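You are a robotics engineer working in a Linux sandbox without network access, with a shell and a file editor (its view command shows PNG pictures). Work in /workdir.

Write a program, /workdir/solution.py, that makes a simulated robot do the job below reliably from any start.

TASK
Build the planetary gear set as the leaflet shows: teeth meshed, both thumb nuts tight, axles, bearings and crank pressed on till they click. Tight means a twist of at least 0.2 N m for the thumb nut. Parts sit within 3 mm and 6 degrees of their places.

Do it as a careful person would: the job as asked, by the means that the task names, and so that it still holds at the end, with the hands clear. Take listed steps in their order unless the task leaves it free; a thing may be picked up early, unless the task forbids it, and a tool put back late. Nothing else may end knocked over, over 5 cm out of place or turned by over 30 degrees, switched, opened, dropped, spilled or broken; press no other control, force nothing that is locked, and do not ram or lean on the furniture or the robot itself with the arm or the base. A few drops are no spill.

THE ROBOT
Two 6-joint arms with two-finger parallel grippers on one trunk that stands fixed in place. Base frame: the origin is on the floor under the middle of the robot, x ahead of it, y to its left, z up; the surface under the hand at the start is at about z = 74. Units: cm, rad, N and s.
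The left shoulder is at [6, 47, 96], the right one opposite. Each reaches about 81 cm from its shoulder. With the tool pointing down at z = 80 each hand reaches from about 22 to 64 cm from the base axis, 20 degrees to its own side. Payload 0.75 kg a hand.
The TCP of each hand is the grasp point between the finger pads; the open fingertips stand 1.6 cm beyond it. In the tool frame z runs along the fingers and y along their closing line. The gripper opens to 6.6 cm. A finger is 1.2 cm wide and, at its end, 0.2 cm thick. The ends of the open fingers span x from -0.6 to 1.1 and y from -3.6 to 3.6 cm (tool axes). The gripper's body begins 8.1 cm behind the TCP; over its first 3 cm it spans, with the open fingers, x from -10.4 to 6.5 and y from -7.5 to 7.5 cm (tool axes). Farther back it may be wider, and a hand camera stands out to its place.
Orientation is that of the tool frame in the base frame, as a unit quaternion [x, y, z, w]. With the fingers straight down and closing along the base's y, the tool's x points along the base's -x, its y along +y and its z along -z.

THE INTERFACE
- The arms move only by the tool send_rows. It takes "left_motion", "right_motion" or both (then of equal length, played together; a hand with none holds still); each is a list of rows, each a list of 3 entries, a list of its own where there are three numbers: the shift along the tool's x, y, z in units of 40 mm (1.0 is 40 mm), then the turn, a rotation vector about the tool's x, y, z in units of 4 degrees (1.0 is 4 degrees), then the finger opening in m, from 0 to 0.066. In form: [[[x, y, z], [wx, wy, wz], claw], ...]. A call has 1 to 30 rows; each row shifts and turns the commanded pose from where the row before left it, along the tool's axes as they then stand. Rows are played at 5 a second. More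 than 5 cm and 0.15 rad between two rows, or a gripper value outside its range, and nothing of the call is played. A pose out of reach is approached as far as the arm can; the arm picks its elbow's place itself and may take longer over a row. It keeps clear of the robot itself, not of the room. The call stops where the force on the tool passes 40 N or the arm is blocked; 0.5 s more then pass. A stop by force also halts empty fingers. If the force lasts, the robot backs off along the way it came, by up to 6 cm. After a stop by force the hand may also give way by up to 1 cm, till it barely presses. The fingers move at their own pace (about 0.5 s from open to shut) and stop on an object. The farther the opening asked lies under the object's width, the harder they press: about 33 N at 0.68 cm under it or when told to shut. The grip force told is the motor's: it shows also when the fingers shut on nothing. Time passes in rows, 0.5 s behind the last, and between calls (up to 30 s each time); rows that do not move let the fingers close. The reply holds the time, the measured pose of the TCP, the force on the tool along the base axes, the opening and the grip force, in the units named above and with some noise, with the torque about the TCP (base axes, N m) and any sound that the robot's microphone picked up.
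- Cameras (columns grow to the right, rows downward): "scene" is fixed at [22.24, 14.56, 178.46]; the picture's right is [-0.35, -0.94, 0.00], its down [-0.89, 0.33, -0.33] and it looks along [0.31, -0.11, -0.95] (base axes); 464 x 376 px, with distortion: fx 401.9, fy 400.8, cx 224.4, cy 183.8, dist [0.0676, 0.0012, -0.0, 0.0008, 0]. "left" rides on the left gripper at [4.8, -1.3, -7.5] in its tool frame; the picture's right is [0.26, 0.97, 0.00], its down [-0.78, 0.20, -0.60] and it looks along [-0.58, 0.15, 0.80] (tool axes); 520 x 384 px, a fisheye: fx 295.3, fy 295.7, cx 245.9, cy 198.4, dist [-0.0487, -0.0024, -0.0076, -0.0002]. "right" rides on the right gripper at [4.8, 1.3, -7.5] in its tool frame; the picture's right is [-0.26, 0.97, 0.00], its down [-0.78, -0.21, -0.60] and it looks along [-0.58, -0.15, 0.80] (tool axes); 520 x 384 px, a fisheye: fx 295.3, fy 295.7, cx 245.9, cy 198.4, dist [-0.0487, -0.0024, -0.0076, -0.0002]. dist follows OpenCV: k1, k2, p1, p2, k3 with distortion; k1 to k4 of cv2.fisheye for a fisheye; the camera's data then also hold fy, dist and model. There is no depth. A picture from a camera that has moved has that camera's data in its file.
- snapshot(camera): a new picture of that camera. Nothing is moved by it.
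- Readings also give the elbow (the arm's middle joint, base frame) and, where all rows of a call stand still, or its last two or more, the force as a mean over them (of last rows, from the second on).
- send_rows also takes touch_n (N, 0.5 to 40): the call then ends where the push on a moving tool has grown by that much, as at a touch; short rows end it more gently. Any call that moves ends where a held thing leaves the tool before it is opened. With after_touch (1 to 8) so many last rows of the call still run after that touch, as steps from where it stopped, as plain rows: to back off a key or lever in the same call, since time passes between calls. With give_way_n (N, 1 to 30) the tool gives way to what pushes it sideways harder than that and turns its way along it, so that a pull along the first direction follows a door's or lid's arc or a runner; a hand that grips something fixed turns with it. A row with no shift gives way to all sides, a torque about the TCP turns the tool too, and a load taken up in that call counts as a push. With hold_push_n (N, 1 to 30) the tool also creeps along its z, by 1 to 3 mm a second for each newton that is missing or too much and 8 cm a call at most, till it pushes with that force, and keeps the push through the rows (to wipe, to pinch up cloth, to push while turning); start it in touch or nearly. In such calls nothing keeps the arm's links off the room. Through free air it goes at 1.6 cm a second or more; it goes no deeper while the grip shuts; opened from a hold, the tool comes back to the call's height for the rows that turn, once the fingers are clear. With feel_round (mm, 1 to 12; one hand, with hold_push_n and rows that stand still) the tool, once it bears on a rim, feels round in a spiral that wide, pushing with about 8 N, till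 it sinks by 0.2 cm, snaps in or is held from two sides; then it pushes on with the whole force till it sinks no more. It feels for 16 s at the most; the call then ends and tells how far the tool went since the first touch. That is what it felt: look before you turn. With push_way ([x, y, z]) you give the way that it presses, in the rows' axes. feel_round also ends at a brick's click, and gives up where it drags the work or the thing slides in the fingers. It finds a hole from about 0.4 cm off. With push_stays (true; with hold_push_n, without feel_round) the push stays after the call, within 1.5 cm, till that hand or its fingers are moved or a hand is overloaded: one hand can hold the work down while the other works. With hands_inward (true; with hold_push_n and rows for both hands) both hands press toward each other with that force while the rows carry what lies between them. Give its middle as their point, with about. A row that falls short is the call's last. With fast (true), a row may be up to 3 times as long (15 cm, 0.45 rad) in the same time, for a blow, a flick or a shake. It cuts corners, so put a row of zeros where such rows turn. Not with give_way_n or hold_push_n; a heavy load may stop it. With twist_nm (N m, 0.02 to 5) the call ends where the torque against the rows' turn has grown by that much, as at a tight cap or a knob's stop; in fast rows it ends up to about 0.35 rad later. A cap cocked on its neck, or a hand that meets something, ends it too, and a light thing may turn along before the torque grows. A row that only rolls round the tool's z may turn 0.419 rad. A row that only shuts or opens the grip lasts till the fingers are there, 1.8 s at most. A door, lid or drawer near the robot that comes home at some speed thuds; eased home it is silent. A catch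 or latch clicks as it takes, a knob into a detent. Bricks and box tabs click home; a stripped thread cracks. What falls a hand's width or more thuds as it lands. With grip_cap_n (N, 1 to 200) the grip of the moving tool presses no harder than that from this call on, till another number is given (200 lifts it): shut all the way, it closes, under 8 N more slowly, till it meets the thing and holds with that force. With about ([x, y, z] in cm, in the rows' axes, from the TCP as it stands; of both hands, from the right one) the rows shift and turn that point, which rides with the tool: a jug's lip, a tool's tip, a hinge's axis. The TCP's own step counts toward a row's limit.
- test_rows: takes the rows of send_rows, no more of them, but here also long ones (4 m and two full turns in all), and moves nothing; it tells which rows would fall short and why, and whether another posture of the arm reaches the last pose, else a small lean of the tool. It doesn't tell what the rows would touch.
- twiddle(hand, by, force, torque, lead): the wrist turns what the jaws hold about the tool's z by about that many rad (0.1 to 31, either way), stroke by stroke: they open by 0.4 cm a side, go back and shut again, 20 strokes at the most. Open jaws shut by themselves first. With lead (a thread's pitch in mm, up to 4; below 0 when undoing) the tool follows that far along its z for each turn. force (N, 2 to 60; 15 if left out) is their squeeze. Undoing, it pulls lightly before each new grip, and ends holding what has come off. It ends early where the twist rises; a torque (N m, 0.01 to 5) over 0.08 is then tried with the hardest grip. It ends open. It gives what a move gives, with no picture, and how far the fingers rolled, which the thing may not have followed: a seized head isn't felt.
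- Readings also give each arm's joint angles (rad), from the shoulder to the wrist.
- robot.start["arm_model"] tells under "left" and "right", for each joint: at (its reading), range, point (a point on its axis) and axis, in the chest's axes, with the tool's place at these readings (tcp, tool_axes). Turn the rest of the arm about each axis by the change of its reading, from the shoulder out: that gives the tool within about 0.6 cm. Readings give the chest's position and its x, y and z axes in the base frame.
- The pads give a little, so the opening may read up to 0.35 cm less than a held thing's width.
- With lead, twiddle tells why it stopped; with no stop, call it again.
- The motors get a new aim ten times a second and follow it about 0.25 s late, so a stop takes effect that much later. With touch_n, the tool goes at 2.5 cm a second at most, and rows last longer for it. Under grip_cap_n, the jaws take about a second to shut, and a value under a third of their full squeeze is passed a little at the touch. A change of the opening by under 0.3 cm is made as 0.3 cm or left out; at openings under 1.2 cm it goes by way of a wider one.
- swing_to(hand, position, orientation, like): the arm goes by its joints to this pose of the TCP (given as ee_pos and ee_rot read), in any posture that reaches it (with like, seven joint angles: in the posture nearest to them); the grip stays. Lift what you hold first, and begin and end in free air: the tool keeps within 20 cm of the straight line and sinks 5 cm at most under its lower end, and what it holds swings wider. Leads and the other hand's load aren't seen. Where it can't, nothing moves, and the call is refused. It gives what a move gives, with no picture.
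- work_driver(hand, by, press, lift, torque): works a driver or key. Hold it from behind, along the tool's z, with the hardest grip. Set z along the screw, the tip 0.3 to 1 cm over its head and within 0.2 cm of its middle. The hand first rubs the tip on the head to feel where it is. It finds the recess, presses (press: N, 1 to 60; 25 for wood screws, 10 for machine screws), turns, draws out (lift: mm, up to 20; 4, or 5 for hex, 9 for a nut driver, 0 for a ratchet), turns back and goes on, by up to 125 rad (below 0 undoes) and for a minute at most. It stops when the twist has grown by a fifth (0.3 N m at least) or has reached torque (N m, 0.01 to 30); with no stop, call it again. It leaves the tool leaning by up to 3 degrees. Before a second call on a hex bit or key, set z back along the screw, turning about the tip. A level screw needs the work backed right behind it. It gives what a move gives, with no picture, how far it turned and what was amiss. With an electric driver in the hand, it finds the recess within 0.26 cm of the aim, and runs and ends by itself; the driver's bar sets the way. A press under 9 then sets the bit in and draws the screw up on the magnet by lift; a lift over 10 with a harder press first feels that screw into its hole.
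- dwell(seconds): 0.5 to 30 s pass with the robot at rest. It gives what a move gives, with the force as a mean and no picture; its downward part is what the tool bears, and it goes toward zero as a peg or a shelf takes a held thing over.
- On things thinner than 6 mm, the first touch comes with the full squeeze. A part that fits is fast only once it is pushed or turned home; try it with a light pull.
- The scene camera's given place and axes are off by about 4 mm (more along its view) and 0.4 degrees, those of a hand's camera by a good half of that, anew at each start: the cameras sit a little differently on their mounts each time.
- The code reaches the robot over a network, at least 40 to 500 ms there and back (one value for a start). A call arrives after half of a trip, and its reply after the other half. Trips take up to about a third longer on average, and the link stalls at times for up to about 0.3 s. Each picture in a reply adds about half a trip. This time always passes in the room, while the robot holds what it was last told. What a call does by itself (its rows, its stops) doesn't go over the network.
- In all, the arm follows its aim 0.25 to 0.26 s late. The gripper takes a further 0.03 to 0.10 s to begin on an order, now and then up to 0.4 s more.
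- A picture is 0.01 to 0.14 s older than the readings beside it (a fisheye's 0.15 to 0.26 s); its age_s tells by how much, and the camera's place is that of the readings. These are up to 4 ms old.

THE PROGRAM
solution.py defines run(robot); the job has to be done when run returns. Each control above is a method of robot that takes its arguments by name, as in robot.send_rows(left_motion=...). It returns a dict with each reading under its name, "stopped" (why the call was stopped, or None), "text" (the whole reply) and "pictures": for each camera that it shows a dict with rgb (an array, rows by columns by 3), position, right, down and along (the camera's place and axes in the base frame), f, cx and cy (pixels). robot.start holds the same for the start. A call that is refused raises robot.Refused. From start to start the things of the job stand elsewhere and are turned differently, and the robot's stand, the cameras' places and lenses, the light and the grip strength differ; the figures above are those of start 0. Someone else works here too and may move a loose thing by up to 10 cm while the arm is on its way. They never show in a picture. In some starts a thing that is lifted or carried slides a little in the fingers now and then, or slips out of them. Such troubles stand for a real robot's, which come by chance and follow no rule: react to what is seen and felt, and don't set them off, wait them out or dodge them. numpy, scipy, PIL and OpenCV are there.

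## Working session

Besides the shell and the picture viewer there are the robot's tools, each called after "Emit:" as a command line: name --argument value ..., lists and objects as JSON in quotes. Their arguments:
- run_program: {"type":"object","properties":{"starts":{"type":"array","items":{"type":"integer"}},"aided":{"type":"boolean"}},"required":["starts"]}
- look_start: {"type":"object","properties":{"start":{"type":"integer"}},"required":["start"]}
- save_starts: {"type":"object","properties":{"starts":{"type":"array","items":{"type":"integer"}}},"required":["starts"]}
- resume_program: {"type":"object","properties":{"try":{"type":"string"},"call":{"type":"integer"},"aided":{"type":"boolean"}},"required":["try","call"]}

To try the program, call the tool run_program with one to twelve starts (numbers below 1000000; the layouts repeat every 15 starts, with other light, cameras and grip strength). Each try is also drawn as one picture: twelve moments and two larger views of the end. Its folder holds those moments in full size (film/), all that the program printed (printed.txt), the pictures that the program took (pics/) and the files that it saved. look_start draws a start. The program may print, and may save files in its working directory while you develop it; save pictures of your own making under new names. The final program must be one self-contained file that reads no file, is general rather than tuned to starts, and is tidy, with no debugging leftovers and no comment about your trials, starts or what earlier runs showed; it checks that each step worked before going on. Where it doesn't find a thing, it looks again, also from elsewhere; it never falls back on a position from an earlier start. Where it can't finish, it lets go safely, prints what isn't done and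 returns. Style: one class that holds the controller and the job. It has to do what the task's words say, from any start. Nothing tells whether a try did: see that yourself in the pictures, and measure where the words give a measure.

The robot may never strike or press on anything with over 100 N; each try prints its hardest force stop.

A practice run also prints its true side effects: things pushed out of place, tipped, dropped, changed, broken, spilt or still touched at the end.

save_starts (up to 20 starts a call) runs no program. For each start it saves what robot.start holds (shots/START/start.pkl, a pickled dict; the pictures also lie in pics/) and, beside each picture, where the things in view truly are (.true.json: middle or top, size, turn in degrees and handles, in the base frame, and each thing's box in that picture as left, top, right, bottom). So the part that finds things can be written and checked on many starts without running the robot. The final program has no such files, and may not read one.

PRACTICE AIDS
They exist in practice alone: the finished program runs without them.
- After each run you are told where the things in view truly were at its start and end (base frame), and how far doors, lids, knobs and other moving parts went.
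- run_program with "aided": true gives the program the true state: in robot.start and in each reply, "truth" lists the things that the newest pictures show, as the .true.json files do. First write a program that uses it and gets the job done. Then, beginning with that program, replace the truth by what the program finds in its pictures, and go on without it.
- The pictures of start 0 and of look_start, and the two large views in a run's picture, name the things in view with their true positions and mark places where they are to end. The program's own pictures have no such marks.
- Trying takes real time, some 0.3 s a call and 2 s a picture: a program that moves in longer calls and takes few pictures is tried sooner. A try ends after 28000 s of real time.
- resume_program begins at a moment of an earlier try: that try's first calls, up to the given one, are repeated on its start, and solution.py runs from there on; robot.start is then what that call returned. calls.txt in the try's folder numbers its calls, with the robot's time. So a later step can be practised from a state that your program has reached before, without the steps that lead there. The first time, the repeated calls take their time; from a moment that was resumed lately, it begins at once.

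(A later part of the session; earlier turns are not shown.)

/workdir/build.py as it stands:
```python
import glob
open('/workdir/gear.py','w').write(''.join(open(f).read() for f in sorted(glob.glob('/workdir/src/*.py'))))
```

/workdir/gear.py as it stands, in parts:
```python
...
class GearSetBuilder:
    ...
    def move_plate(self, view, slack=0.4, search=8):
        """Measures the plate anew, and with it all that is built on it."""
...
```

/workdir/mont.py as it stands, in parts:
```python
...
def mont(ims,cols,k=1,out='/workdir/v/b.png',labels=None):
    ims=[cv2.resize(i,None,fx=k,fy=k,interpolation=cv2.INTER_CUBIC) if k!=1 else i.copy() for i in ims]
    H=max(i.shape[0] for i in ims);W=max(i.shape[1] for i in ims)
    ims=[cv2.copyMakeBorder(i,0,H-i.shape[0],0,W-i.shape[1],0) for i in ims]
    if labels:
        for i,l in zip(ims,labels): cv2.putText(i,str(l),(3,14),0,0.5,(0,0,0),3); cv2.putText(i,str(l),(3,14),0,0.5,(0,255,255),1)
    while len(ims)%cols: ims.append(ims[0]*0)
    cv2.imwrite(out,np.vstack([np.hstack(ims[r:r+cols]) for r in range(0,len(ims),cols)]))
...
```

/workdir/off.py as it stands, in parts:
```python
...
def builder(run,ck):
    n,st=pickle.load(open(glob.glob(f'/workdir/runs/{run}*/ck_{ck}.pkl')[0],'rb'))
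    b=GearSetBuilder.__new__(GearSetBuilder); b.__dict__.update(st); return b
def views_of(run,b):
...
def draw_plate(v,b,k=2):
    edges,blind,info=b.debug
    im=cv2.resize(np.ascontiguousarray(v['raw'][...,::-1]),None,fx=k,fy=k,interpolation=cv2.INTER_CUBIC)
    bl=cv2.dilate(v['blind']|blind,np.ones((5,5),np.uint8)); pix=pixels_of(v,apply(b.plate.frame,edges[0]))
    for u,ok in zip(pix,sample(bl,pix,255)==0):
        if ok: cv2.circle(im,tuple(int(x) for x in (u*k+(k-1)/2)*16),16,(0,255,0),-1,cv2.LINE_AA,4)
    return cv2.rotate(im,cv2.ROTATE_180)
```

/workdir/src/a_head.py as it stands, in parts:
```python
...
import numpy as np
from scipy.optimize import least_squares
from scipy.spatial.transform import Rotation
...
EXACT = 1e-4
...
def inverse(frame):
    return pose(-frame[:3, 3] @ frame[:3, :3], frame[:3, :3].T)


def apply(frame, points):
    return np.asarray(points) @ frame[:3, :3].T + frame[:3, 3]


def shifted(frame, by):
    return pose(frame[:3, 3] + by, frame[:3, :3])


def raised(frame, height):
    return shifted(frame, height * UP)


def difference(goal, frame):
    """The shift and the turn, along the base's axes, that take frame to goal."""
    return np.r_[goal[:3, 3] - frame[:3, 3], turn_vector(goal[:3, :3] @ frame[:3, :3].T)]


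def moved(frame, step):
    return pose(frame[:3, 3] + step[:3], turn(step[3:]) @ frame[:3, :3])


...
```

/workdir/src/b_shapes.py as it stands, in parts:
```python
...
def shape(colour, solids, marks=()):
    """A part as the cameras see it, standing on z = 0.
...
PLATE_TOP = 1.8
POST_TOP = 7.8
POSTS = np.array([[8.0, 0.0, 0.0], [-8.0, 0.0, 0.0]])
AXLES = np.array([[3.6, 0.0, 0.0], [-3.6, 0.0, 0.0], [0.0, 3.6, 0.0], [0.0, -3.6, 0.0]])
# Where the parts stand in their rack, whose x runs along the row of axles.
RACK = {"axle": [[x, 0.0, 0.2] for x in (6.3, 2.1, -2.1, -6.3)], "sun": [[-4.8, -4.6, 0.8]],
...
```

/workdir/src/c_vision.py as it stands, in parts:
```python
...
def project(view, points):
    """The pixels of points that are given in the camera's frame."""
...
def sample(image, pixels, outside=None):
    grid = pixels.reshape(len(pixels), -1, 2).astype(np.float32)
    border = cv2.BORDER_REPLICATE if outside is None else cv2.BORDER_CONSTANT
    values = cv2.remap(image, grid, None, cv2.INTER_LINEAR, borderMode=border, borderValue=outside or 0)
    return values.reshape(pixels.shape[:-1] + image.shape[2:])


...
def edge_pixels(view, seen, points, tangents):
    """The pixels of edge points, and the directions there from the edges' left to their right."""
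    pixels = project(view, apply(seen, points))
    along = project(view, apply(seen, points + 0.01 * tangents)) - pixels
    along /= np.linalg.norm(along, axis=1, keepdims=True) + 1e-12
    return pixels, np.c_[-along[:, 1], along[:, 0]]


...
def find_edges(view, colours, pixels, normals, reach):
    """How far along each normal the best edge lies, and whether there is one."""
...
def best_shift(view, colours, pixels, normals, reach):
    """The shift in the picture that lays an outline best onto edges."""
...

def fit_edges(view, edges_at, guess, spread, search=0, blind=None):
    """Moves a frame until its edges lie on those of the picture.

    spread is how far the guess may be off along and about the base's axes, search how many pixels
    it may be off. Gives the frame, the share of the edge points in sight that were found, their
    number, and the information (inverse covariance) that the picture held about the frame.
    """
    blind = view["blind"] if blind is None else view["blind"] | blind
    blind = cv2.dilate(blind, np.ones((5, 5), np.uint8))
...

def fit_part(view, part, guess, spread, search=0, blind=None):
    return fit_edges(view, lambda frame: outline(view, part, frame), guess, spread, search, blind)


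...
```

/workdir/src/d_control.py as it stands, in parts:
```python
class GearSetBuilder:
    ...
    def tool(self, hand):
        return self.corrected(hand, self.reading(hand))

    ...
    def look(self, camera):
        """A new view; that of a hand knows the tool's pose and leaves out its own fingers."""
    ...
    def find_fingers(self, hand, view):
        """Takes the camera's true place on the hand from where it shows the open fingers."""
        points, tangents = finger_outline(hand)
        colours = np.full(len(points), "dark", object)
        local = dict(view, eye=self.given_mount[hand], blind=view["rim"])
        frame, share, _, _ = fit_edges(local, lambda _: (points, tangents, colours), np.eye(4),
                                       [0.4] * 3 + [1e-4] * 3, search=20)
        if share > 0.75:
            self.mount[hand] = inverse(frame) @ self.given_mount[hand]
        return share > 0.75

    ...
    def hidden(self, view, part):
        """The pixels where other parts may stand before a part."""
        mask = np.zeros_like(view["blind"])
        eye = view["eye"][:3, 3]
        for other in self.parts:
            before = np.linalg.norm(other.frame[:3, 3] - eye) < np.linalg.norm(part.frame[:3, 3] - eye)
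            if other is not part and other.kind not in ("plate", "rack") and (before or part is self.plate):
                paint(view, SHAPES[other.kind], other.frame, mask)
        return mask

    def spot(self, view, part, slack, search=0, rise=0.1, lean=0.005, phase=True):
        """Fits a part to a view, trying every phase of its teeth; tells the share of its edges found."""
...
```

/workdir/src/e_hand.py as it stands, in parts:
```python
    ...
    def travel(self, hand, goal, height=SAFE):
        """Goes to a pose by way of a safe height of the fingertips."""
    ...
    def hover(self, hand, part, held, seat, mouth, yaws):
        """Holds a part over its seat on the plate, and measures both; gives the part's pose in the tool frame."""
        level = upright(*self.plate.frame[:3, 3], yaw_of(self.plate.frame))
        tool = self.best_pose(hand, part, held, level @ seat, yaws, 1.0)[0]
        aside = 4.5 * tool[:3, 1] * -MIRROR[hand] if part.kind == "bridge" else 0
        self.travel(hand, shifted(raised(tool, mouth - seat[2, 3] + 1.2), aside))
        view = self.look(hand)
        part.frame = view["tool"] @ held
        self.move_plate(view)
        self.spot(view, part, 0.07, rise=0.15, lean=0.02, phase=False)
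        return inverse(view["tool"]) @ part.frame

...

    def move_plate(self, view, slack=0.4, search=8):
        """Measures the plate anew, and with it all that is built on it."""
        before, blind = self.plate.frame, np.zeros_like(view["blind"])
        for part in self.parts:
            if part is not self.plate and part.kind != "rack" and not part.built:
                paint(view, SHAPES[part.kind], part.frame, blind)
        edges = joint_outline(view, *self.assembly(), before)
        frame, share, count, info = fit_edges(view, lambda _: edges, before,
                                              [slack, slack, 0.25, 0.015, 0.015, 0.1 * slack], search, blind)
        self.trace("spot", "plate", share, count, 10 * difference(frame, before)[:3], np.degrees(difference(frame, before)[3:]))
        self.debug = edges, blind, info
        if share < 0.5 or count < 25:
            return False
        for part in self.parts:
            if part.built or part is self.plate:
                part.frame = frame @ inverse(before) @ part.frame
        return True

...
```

Emit:
resume_program --try "024_start2" --call 668

```text
start 2: the program crashed; ended at 1321 s after 35 calls; force stops 0; side effects: pg bridge is still touched; picture: runs/025_start2/film.png
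truly, at the start (base frame, cm): gear set base middle [50.0, -13.8, 77.9], turned -110.0 degrees; planet gear middle [37.4, 21.2, 75.3], turned -95.0 degrees; planet gear middle [45.0, 30.6, 75.3], turned -100.0 degrees; planet gear middle [47.0, 20.1, 75.3], turned -78.0 degrees; planet gear middle [52.9, 29.1, 75.3], turned -85.0 degrees; ring gear middle [49.7, 7.8, 74.7], turned -100.0 degrees; sun gear middle [61.5, -37.0, 78.5], turned -102.0 degrees; bridge bar middle [64.1, 15.4, 74.5], turned -81.0 degrees; spacer sleeve middle [63.4, -18.9, 75.7], turned -90.0 degrees; spacer sleeve middle [52.9, -38.1, 75.7], turned -95.0 degrees; shaft collar middle [46.3, -31.9, 74.5], turned -112.0 degrees; planet axle middle [66.3, -36.5, 76.3], turned -102.0 degrees; planet axle middle [65.4, -40.6, 76.3], turned -102.0 degrees; planet axle middle [64.6, -44.7, 76.3], turned -102.0 degrees; planet axle middle [63.8, -48.8, 76.3], turned -102.0 degrees; ball bearing middle [60.3, -42.9, 76.5], turned -102.0 degrees
truly, at the end (base frame, cm): gear set base middle [50.1, -13.8, 77.9], turned -109.0 degrees; planet gear middle [48.9, -17.2, 77.2], turned -127.0 degrees; planet gear middle [51.3, -10.3, 77.2], turned -155.0 degrees; planet gear middle [53.5, -15.0, 77.2], turned -96.0 degrees; planet gear middle [46.7, -12.6, 77.2], turned -126.0 degrees; ring gear middle [50.1, -13.8, 76.5], turned -104.0 degrees; sun gear middle [50.1, -13.7, 79.1], turned -125.0 degrees; bridge bar middle [50.1, -13.4, 82.3], turned 72.0 degrees; spacer sleeve middle [47.4, -21.4, 77.5], turned -117.0 degrees; shaft collar middle [46.3, -31.9, 74.5], turned -112.0 degrees; planet axle middle [46.7, -12.6, 76.7], turned -65.0 degrees; planet axle middle [53.5, -15.0, 76.7], turned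 -28.0 degrees; planet axle middle [51.3, -10.4, 76.7], turned -60.0 degrees; ball bearing middle [59.2, -47.9, 76.5], turned -100.0 degrees; thumb nut middle [39.4, -36.9, 74.7], turned -104.0 degrees; crank wheel middle [41.4, -43.7, 75.2], turned -84.0 degrees
Traceback (most recent call last):
  File "solution.py", line 10, in run
    assert b.rub_in(h,held,at(7.8),depth=.4,force=3,wiggle=.01); b.look(h); say(b.slide_down(h,pt,at(5.2)[2,3],wiggle=.01)); b.release(h,p,held); p.built=True; p.frame=at(5.2)
           ~~~~~~~~^^^^^^^^^^^^^^^^^^^^^^^^^^^^^^^^^^^^^^^^^^^^
AssertionError
```

```bash
cd /workdir && cat runs/025_start2/say.txt; python3 mont.py 025 4 0.7 ' -12:'
```

```text
    spot plate 0.76 81 [-0.1  5.3 -4.1] [0.7 0.3 0.3] 
    spot bridge 1.0 88 [ 0.   0.1 -0. ] [-0.  -0.5  0. ] 
[ 0.17 -0.02  2.06]
[ 0.03  0.07 -0.  ]
    rub [1.9 0.4 7.3] [ 0.1 -0.3 -0. ] [-0.6  0.1  0.9] 
    rub [-1.7  0.3  4.2] [-0.6  0.4  0.4] [-3.1 -2.3  2.5] 
    rub [ 1.8 -0.8  4.1] [ 0.1 -0.2 -0.6] [0.4 0.5 4.1] 
    rub [ 0.1 -0.2  3.9] [-0.2  0.1 -0.1] [ 1.1 -0.1  4.6] 
    rub [-1.4  0.1  4.1] [-0.3  0.4  0.1] [-1.2 -1.   3. ] 
    rub [0.6 0.1 4. ] [-0.1 -0.1  0.4] [-4.  -2.4  4.4] 
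    rub [0.4 0.9 4. ] [-0.1  0.1 -0.3] [-2.1 -2.   3.4] 
    rub [0.4 0.9 4. ] [-0.1  0.1 -0.3] [1.1 0.6 6. ] 
    rub [-0.3  0.7  4.1] [-0.2  0.3  0.1] [1.3 1.6 6.1] 
    rub [ 0.5 -0.1  4. ] [-0.2 -0.   0.3] [-0.3 -1.3  4.8] 
    rub [-0.8 -0.1  4.1] [-0.3  0.3  0.1] [1.9 2.6 6.2] 
    rub [ 0.4 -0.7  4.1] [-0.1  0.  -0.1] [-1.8 -0.7  5.4] 
    rub [-0.5 -0.2  4.1] [-0.2  0.3 -0.3] [-2.9 -1.9  3.3] 
    rub [ 0.6 -0.6  4.1] [-0.1  0.   0. ] [1.2 0.6 5.3] 
    rub [ 0.1 -0.4  4.1] [-0.2  0.1  0. ] [-0.4  0.1  3.7] 
    rub [-0.1 -0.1  4.1] [-0.2  0.1  0. ] [2.  0.7 5.4] 
    rub [-0.9 -0.   4.2] [-0.3  0.4 -0.3] [-2.9 -1.6  3.1] 
    rub [ 0.9 -0.2  4.2] [-0.2  0.  -0.1] [-0.2 -0.1  5.2] 
    rub [ 0.5 -0.2  4.2] [-0.1  0.2  0. ] [-1.  -0.5  4.9] 
    rub [-0.5  0.1  3.9] [-0.2  0.3  0.1] [ 1.1 -0.5  6.2] 
    rub [-0.1  0.1  4. ] [-0.1  0.2  0.1] [-2.2 -1.6  5.6] 
    rub [-0.   0.2  4. ] [-0.1  0.2  0.1] [-1.  -0.8  5.9] 
    rub [-0.   0.2  4. ] [-0.1  0.2  0.1] [-1.  -1.2  4.1] 
    rub [-0.   0.2  4. ] [-0.1  0.2  0.1] [-1.4 -0.5  4.9] 
    rub [-0.   0.2  4. ] [-0.1  0.2  0.1] [ 0.  -1.   5.8] 
    rub [-0.   0.3  4. ] [-0.2  0.3  0.1] [ 1.3 -0.2  6.2] 
2
```

```bash
cd /workdir && cat > t1.py <<'E'
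from off import *
ims=[]
b=builder('024','barheld'); b.trace=lambda *a: print(*a)
V=views_of('025',b); p=[q for q in b.parts if q.kind=='bridge'][0]
v=V[0](); p.frame=v['tool']@b.held
f0=b.plate.frame.copy(); keep=[q.frame.copy() for q in b.parts]
b.move_plate(v); ims.append(draw_plate(v,b)[200:]); print(np.sqrt(np.diag(np.linalg.inv(b.debug[2]+1e-6*np.eye(6)))))
b.plate.frame=f0; ims.append(draw_plate(v,b)[200:])
mont(ims,1)
E
python3 t1.py
```

```text
spot plate 0.7641509433962265 81 [-0.13  5.26 -4.14] [0.68 0.29 0.35]
[0.02 0.04 0.05 0.   0.   0.01]
```

View /workdir/v/b.png

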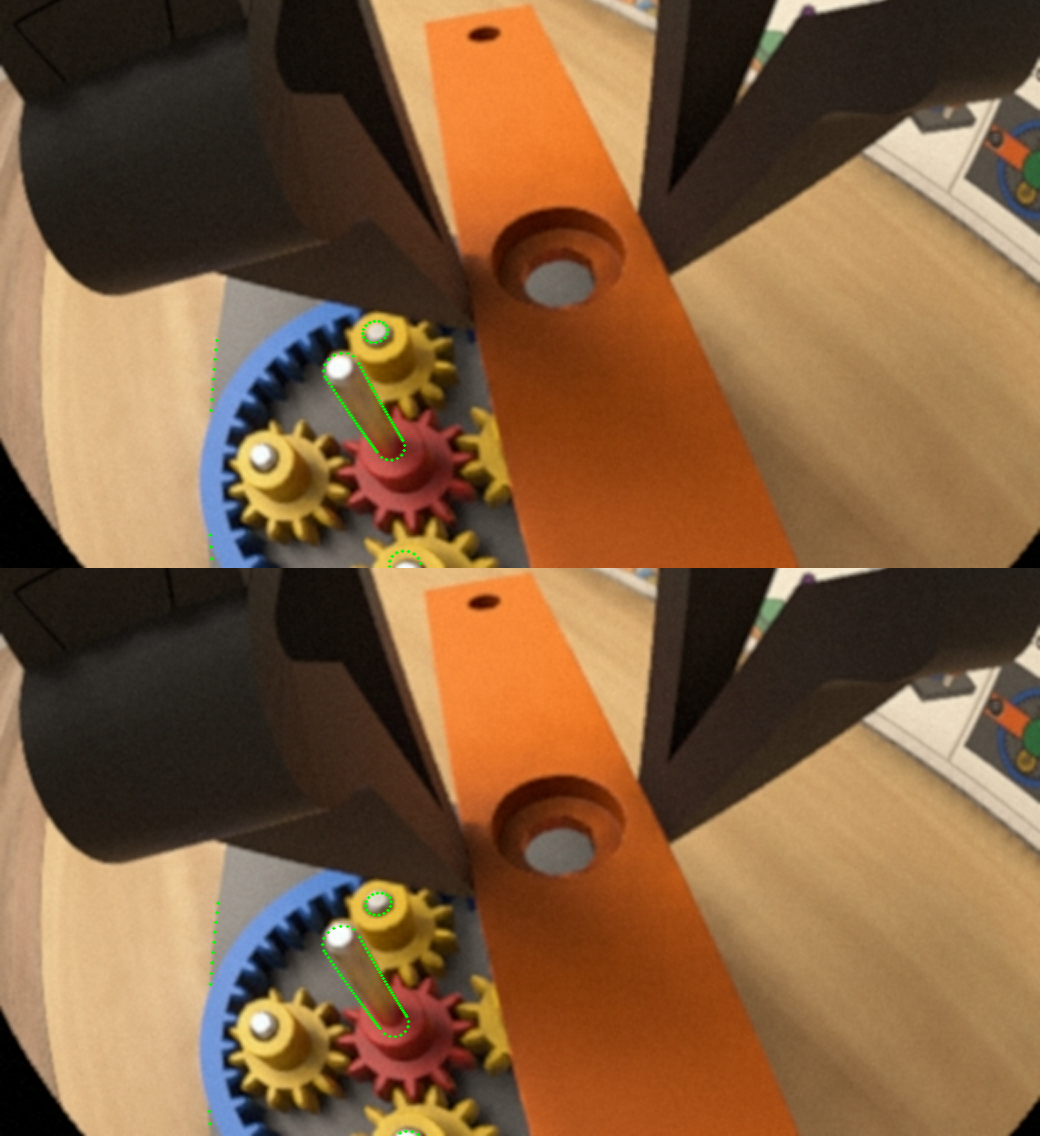

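```bash
cd /workdir && python3 - <<'E'
s=open('src/c_vision.py').read()
i=s.index("def fit_edges("); j=s.index("def fit_part(")
s=s[:i]+'''def fit_edges(view, edges_at, guess, doubt, search=0, blind=None):
    """Moves a frame until its edges lie on those of the picture.

    doubt is the covariance of the guess along and about the base's axes, search how many pixels it
    may be off. The edges of one colour may all seem a little wider or narrower than they are.
    Gives the frame, the share of the edge points in sight that were found, their number, and the
    doubt that is left.
    """
    blind = view["blind"] if blind is None else view["blind"] | blind
    blind = cv2.dilate(blind, np.ones((5, 5), np.uint8))
    to_eye, frame = inverse(view["eye"]), guess
    for stage, reach in enumerate(([search] if search else []) + [5, 3, 2, 2]):
        points, tangents, colours = edges_at(frame)
        pixels, normals = edge_pixels(view, to_eye @ frame, points, tangents) if len(points) else (points, points)
        shown = sample(blind, pixels, 255) == 0 if len(points) else np.zeros(0, bool)
        if shown.sum() < 8:
            return guess, 0.0, 0, doubt
        points, colours, pixels, normals = points[shown], colours[shown], pixels[shown], normals[shown]
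        if search and stage == 0:
            goals, found = pixels + best_shift(view, colours, pixels, normals, search), np.ones(len(points), bool)
        else:
            offsets, found = find_edges(view, colours, pixels, normals, reach)
            goals = pixels + offsets[:, None] * normals
        trust = found / (0.25 ** 2 * max(1.0, found.sum() / 20))
        groups = (colours[:, None] == np.array(sorted(set(colours)), object)).astype(float)
        widths = np.zeros(groups.shape[1])
        prior = block_diag(np.linalg.inv(doubt), np.eye(len(widths)) / 0.4 ** 2)
        for _ in range(4):
            world = apply(frame, points)
            pixels = project(view, apply(to_eye, world))
            miss = ((goals - pixels) * normals).sum(axis=1) - groups @ widths
            slope = np.stack([((project(view, apply(to_eye, world + 1e-3 * axis)) - pixels) * normals).sum(axis=1)
                              for axis in np.eye(3)], axis=1) / 1e-3
            slope = np.c_[slope, np.cross(world - frame[:3, 3], slope), groups]
            weight = trust / (1 + (miss / (0.35 * reach if reach > 2 else 0.7)) ** 2) ** 2
            left = np.linalg.inv(slope.T @ (slope * weight[:, None]) + prior)
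            step = left @ (slope.T @ (weight * miss) + prior @ np.r_[difference(guess, frame), -widths])
            frame, widths = moved(frame, step[:6]), widths + step[6:]
    good = found & (np.abs(miss) < 0.9)
    return frame, good.mean(), int(good.sum()), left[:6, :6]


'''+s[j:]
s=s.replace("guess, spread, search, blind)\n","guess, np.diag(np.square(spread)), search, blind)\n")
open('src/c_vision.py','w').write(s)
s=open('src/a_head.py').read()
s=s.replace("from scipy.optimize","from scipy.linalg import block_diag\nfrom scipy.optimize")
open('src/a_head.py','w').write(s)
s=open('src/d_control.py').read()
s=s.replace("[0.4] * 3 + [1e-4] * 3, search=20)","np.diag(np.square([0.4] * 3 + [EXACT] * 3)), search=20)")
open('src/d_control.py','w').write(s)
s=open('src/e_hand.py').read()
s=s.replace('''    def move_plate(self, view, slack=0.4, search=8):
        """Measures the plate anew, and with it all that is built on it."""''','''    def move_plate(self, view, doubt=PLATE_DOUBT, search=8):
        """Measures the plate anew, and with it all that is built on it; gives the doubt that is left, or None."""''')
s=s.replace('''        frame, share, count, info = fit_edges(view, lambda _: edges, before,
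                                              [slack, slack, 0.25, 0.015, 0.015, 0.1 * slack], search, blind)
''','''        frame, share, count, info = fit_edges(view, lambda _: edges, before, doubt, search, blind)
''')
s=s.replace('''np.degrees(difference(frame, before)[3:]))
        self.debug''','''np.degrees(difference(frame, before)[3:]), 10 * np.sqrt(np.diag(info))[:3])
        self.debug''')
s=s.replace('''        if share < 0.5 or count < 25:
            return False''','''        if share < 0.5 or count < 25:
            return None''').replace('''part.frame
        return True

    def trace''','''part.frame
        return info

    def trace''')
i=s.index("        aside = 4.5"); j=s.index("        self.spot(view, part, 0.07")
s=s[:i]+'''        tool, doubt = raised(tool, mouth - seat[2, 3] + 1.2), PLATE_DOUBT
        for back, aside in ((5, 6), (5, -6)) if part.kind == "bridge" else ((0, 0),):
            self.travel(hand, shifted(tool, (back * tool[:3, 0] + aside * tool[:3, 1]) * [1, 1, 0]), height=0)if doubt is not PLATE_DOUBT else self.travel(hand, shifted(tool, (back * tool[:3, 0] + aside * tool[:3, 1]) * [1, 1, 0]))
            view = self.look(hand)
            part.frame = view["tool"] @ held
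            doubt = self.move_plate(view, doubt) + PLATE_DOUBT / 100
'''+s[j:]
open('src/e_hand.py','w').write(s)
s=open('src/b_shapes.py').read()
s=s.replace("POST_TOP = 7.8\n","POST_TOP = 7.8\n# How far the plate may seem to have moved between two looks (a covariance).\nPLATE_DOUBT = np.diag(np.square([0.3, 0.3, 0.15, 0.01, 0.01, 0.02]))\n")
open('src/b_shapes.py','w').write(s)
E
python3 build.py; python3 t1.py
```

```text
spot plate 0.8252427184466019 85 [ 0.21  2.23 -1.01] [0.07 0.18 0.12] [0.19 0.76 0.85]
[139.3   84.07  63.85 501.99 828.33 280.43]
```

Emit:
resume_program --try "024_start2" --call 668

```text
start 2: the program ran to its end; ended at 1412 s after 90 calls; force stops 0; side effects: pg nut0 is still touched; picture: runs/026_start2/film.png
truly, at the start (base frame, cm): gear set base middle [50.0, -13.8, 77.9], turned -110.0 degrees; planet gear middle [37.4, 21.2, 75.3], turned -95.0 degrees; planet gear middle [45.0, 30.6, 75.3], turned -100.0 degrees; planet gear middle [47.0, 20.1, 75.3], turned -78.0 degrees; planet gear middle [52.9, 29.1, 75.3], turned -85.0 degrees; ring gear middle [49.7, 7.8, 74.7], turned -100.0 degrees; sun gear middle [61.5, -37.0, 78.5], turned -102.0 degrees; bridge bar middle [64.1, 15.4, 74.5], turned -81.0 degrees; spacer sleeve middle [63.4, -18.9, 75.7], turned -90.0 degrees; spacer sleeve middle [52.9, -38.1, 75.7], turned -95.0 degrees; shaft collar middle [46.3, -31.9, 74.5], turned -112.0 degrees; planet axle middle [66.3, -36.5, 76.3], turned -102.0 degrees; planet axle middle [65.4, -40.6, 76.3], turned -102.0 degrees; planet axle middle [64.6, -44.7, 76.3], turned -102.0 degrees; planet axle middle [63.8, -48.8, 76.3], turned -102.0 degrees; ball bearing middle [60.3, -42.9, 76.5], turned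 -102.0 degrees
truly, at the end (base frame, cm): gear set base middle [50.1, -13.8, 77.9], turned -109.0 degrees; planet gear middle [48.9, -17.2, 77.2], turned -128.0 degrees; planet gear middle [51.3, -10.3, 77.2], turned -156.0 degrees; planet gear middle [53.5, -15.0, 77.2], turned -95.0 degrees; planet gear middle [46.7, -12.6, 77.2], turned -128.0 degrees; ring gear middle [50.1, -13.8, 76.5], turned -104.0 degrees; sun gear middle [50.1, -13.8, 79.0], turned -119.0 degrees; bridge bar middle [50.0, -13.8, 79.7], turned 71.0 degrees; spacer sleeve middle [52.7, -6.3, 77.5], turned -74.0 degrees; shaft collar middle [46.3, -31.9, 74.5], turned -112.0 degrees; planet axle middle [46.7, -12.6, 76.7], turned -65.0 degrees; planet axle middle [51.3, -10.4, 76.7], turned -60.0 degrees; thumb nut middle [47.3, -21.3, 83.8], turned -113.0 degrees; ball bearing middle [50.0, -13.8, 80.0], turned -63.0 degrees; thumb nut middle [39.4, -36.9, 74.7], turned -104.0 degrees; crank wheel middle [41.4, -43.7, 75.2], turned -84.0 degrees
```

```bash
cd /workdir && cat runs/026_start2/say.txt | cut -c1-130; python3 mont.py 026 4 0.7 ' -12:'
```

```text
    spot plate 0.79 201 [-0.9 -2.7  1.6] [-0.3  0.1 -0.5] [0.4 0.2 0.4] 
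    spot plate 0.55 57 [ 1.5  1.7 -0.6] [ 0.1 -0.   0.3] [0.2 0.2 0.2] 
    spot bridge 0.99 87 [ 0.   0.  -0.1] [ 0.  -0.7  0.1] 
[ 0.19 -0.03  2.07]
[0.11 0.04 0.01]
    rub [ 0.6 -0.1  5.4] [-0.5  0.3 -0.2] [-2.8 -2.4 -0.3] 
    rub [1.1 0.7 4. ] [-0.4  0.3  0.3] [-1.6 -0.7  0.6] 
    rub [-0.8 -0.7  1.8] [-0.7  0.6 -0. ] [1.6 0.8 1. ] 
    rub [ 0.6 -0.5  1. ] [-0.6  0.4 -0.2] [-1.9 -1.8  0.8] 
    rub [ 0.8 -0.1 -0.6] [-0.6  0.4 -0.1] [-3.7 -3.2  1.2] 
    rub [-1.5  1.4 -2.6] [-0.8  1.1 -0.1] [-2.8 -0.7  0.8] 
    rub [ 0.5  0.8 -4.3] [-0.5  0.7  0. ] [-2.   0.1  1.3] 
    slide [-0.6 -1.   9.7] [0.2 0.3 2.3] 
    slide [-1.5 -0.5  1.8] [0.2 0.6 2. ] 
    slide [-1.6 -0.6  0.1] [ 1.5 -0.1  2.1] 
0.0134551960403968
    spot plate 0.91 230 [-0.4  0.8 -1.4] [0.1 0.1 0.3] [0.2 0.2 0.4] 
    spot bridge 0.83 78 [-0.4 -0.5  1.8] [-0.9  0.6 -0.2] 
[ 0.06 -0.02  5.38]
CHECKPOINT bridge 698
bearing 7.974283943527308 180.0
    spot bearing 0.84 47 [-6.9 -1.6 -0.5] [0.1 0.  0. ] 
    spot bearing 0.88 49 [-0.6 -0.6 -0.7] [ 0.1  0.  -0. ] 
    gripped [-1.1 -0.1 -0.2] 2.05 
    spot plate 0.92 153 [ 0.6  0.  -0.8] [0.  0.  0.1] [0.1 0.1 0.3] 
    spot bearing 0.88 42 [-0.4 -0.2  0.4] [ 0.7 -0.  -0. ] 
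[0.41 0.01 2.07]
    rub [-1.   0.2  5.4] [ 0.7 -0.3 -0. ] [-0.7 -0.9  0.5] 
    rub [-0.5  0.2  0.7] [ 0.7 -0.3 -0.1] [0.7 0.9 0.6] 
    rub [-1.6 -0.1 -4. ] [ 0.5  0.1 -0.1] [-4.2 -3.6  0.2] 
    slide [-0.3 -0.3 10.7] [ 0.6 -0.2  1.5] 
    slide [ 0.4 -2.2  1.8] [-2.  -0.5  5.2] 
    slide [ 0.6 -1.9  1.4] [-0.1 -0.4  7.2] 
0.14249142644763424
    press 8 80.44 [-0.4 -0.5  5.8] 5 
    press 14 80.41 [ 0.6  1.  14. ] 5 
    press 20 80.39 [-1.3 -1.1 17.4] 5 
    press 26 80.38 [ 1.4  2.9 23. ] 5 
    press 32 80.28 [ 0.4  0.1 24.4] 6 heard: snap
True [-0.01  0.02  0.19]
CHECKPOINT bearing2 740
nut 7.9735352566680735 180.0
    spot nut 0.98 65 [-2.4 -0.5  0.6] [-0.1 -0.   0. ] 
    spot nut 0.67 44 [ 0.3 -0.7  0.9] [-0.1 -0.   0. ] 
    gripped [ 0.6 -0.1 -0.4] 2.6 
    spot plate 0.77 76 [-0.  -0.7  1.3] [ 0.5 -0.7 -0.5] [0.2 0.2 0.5] 
    spot nut 0.67 33 [ 0.2 -1.   0.7] [ 0.7 -0.8 -0. ] 
[ 0.27 -0.09  2.01]
CHECKPOINT nutheld 758
13
```

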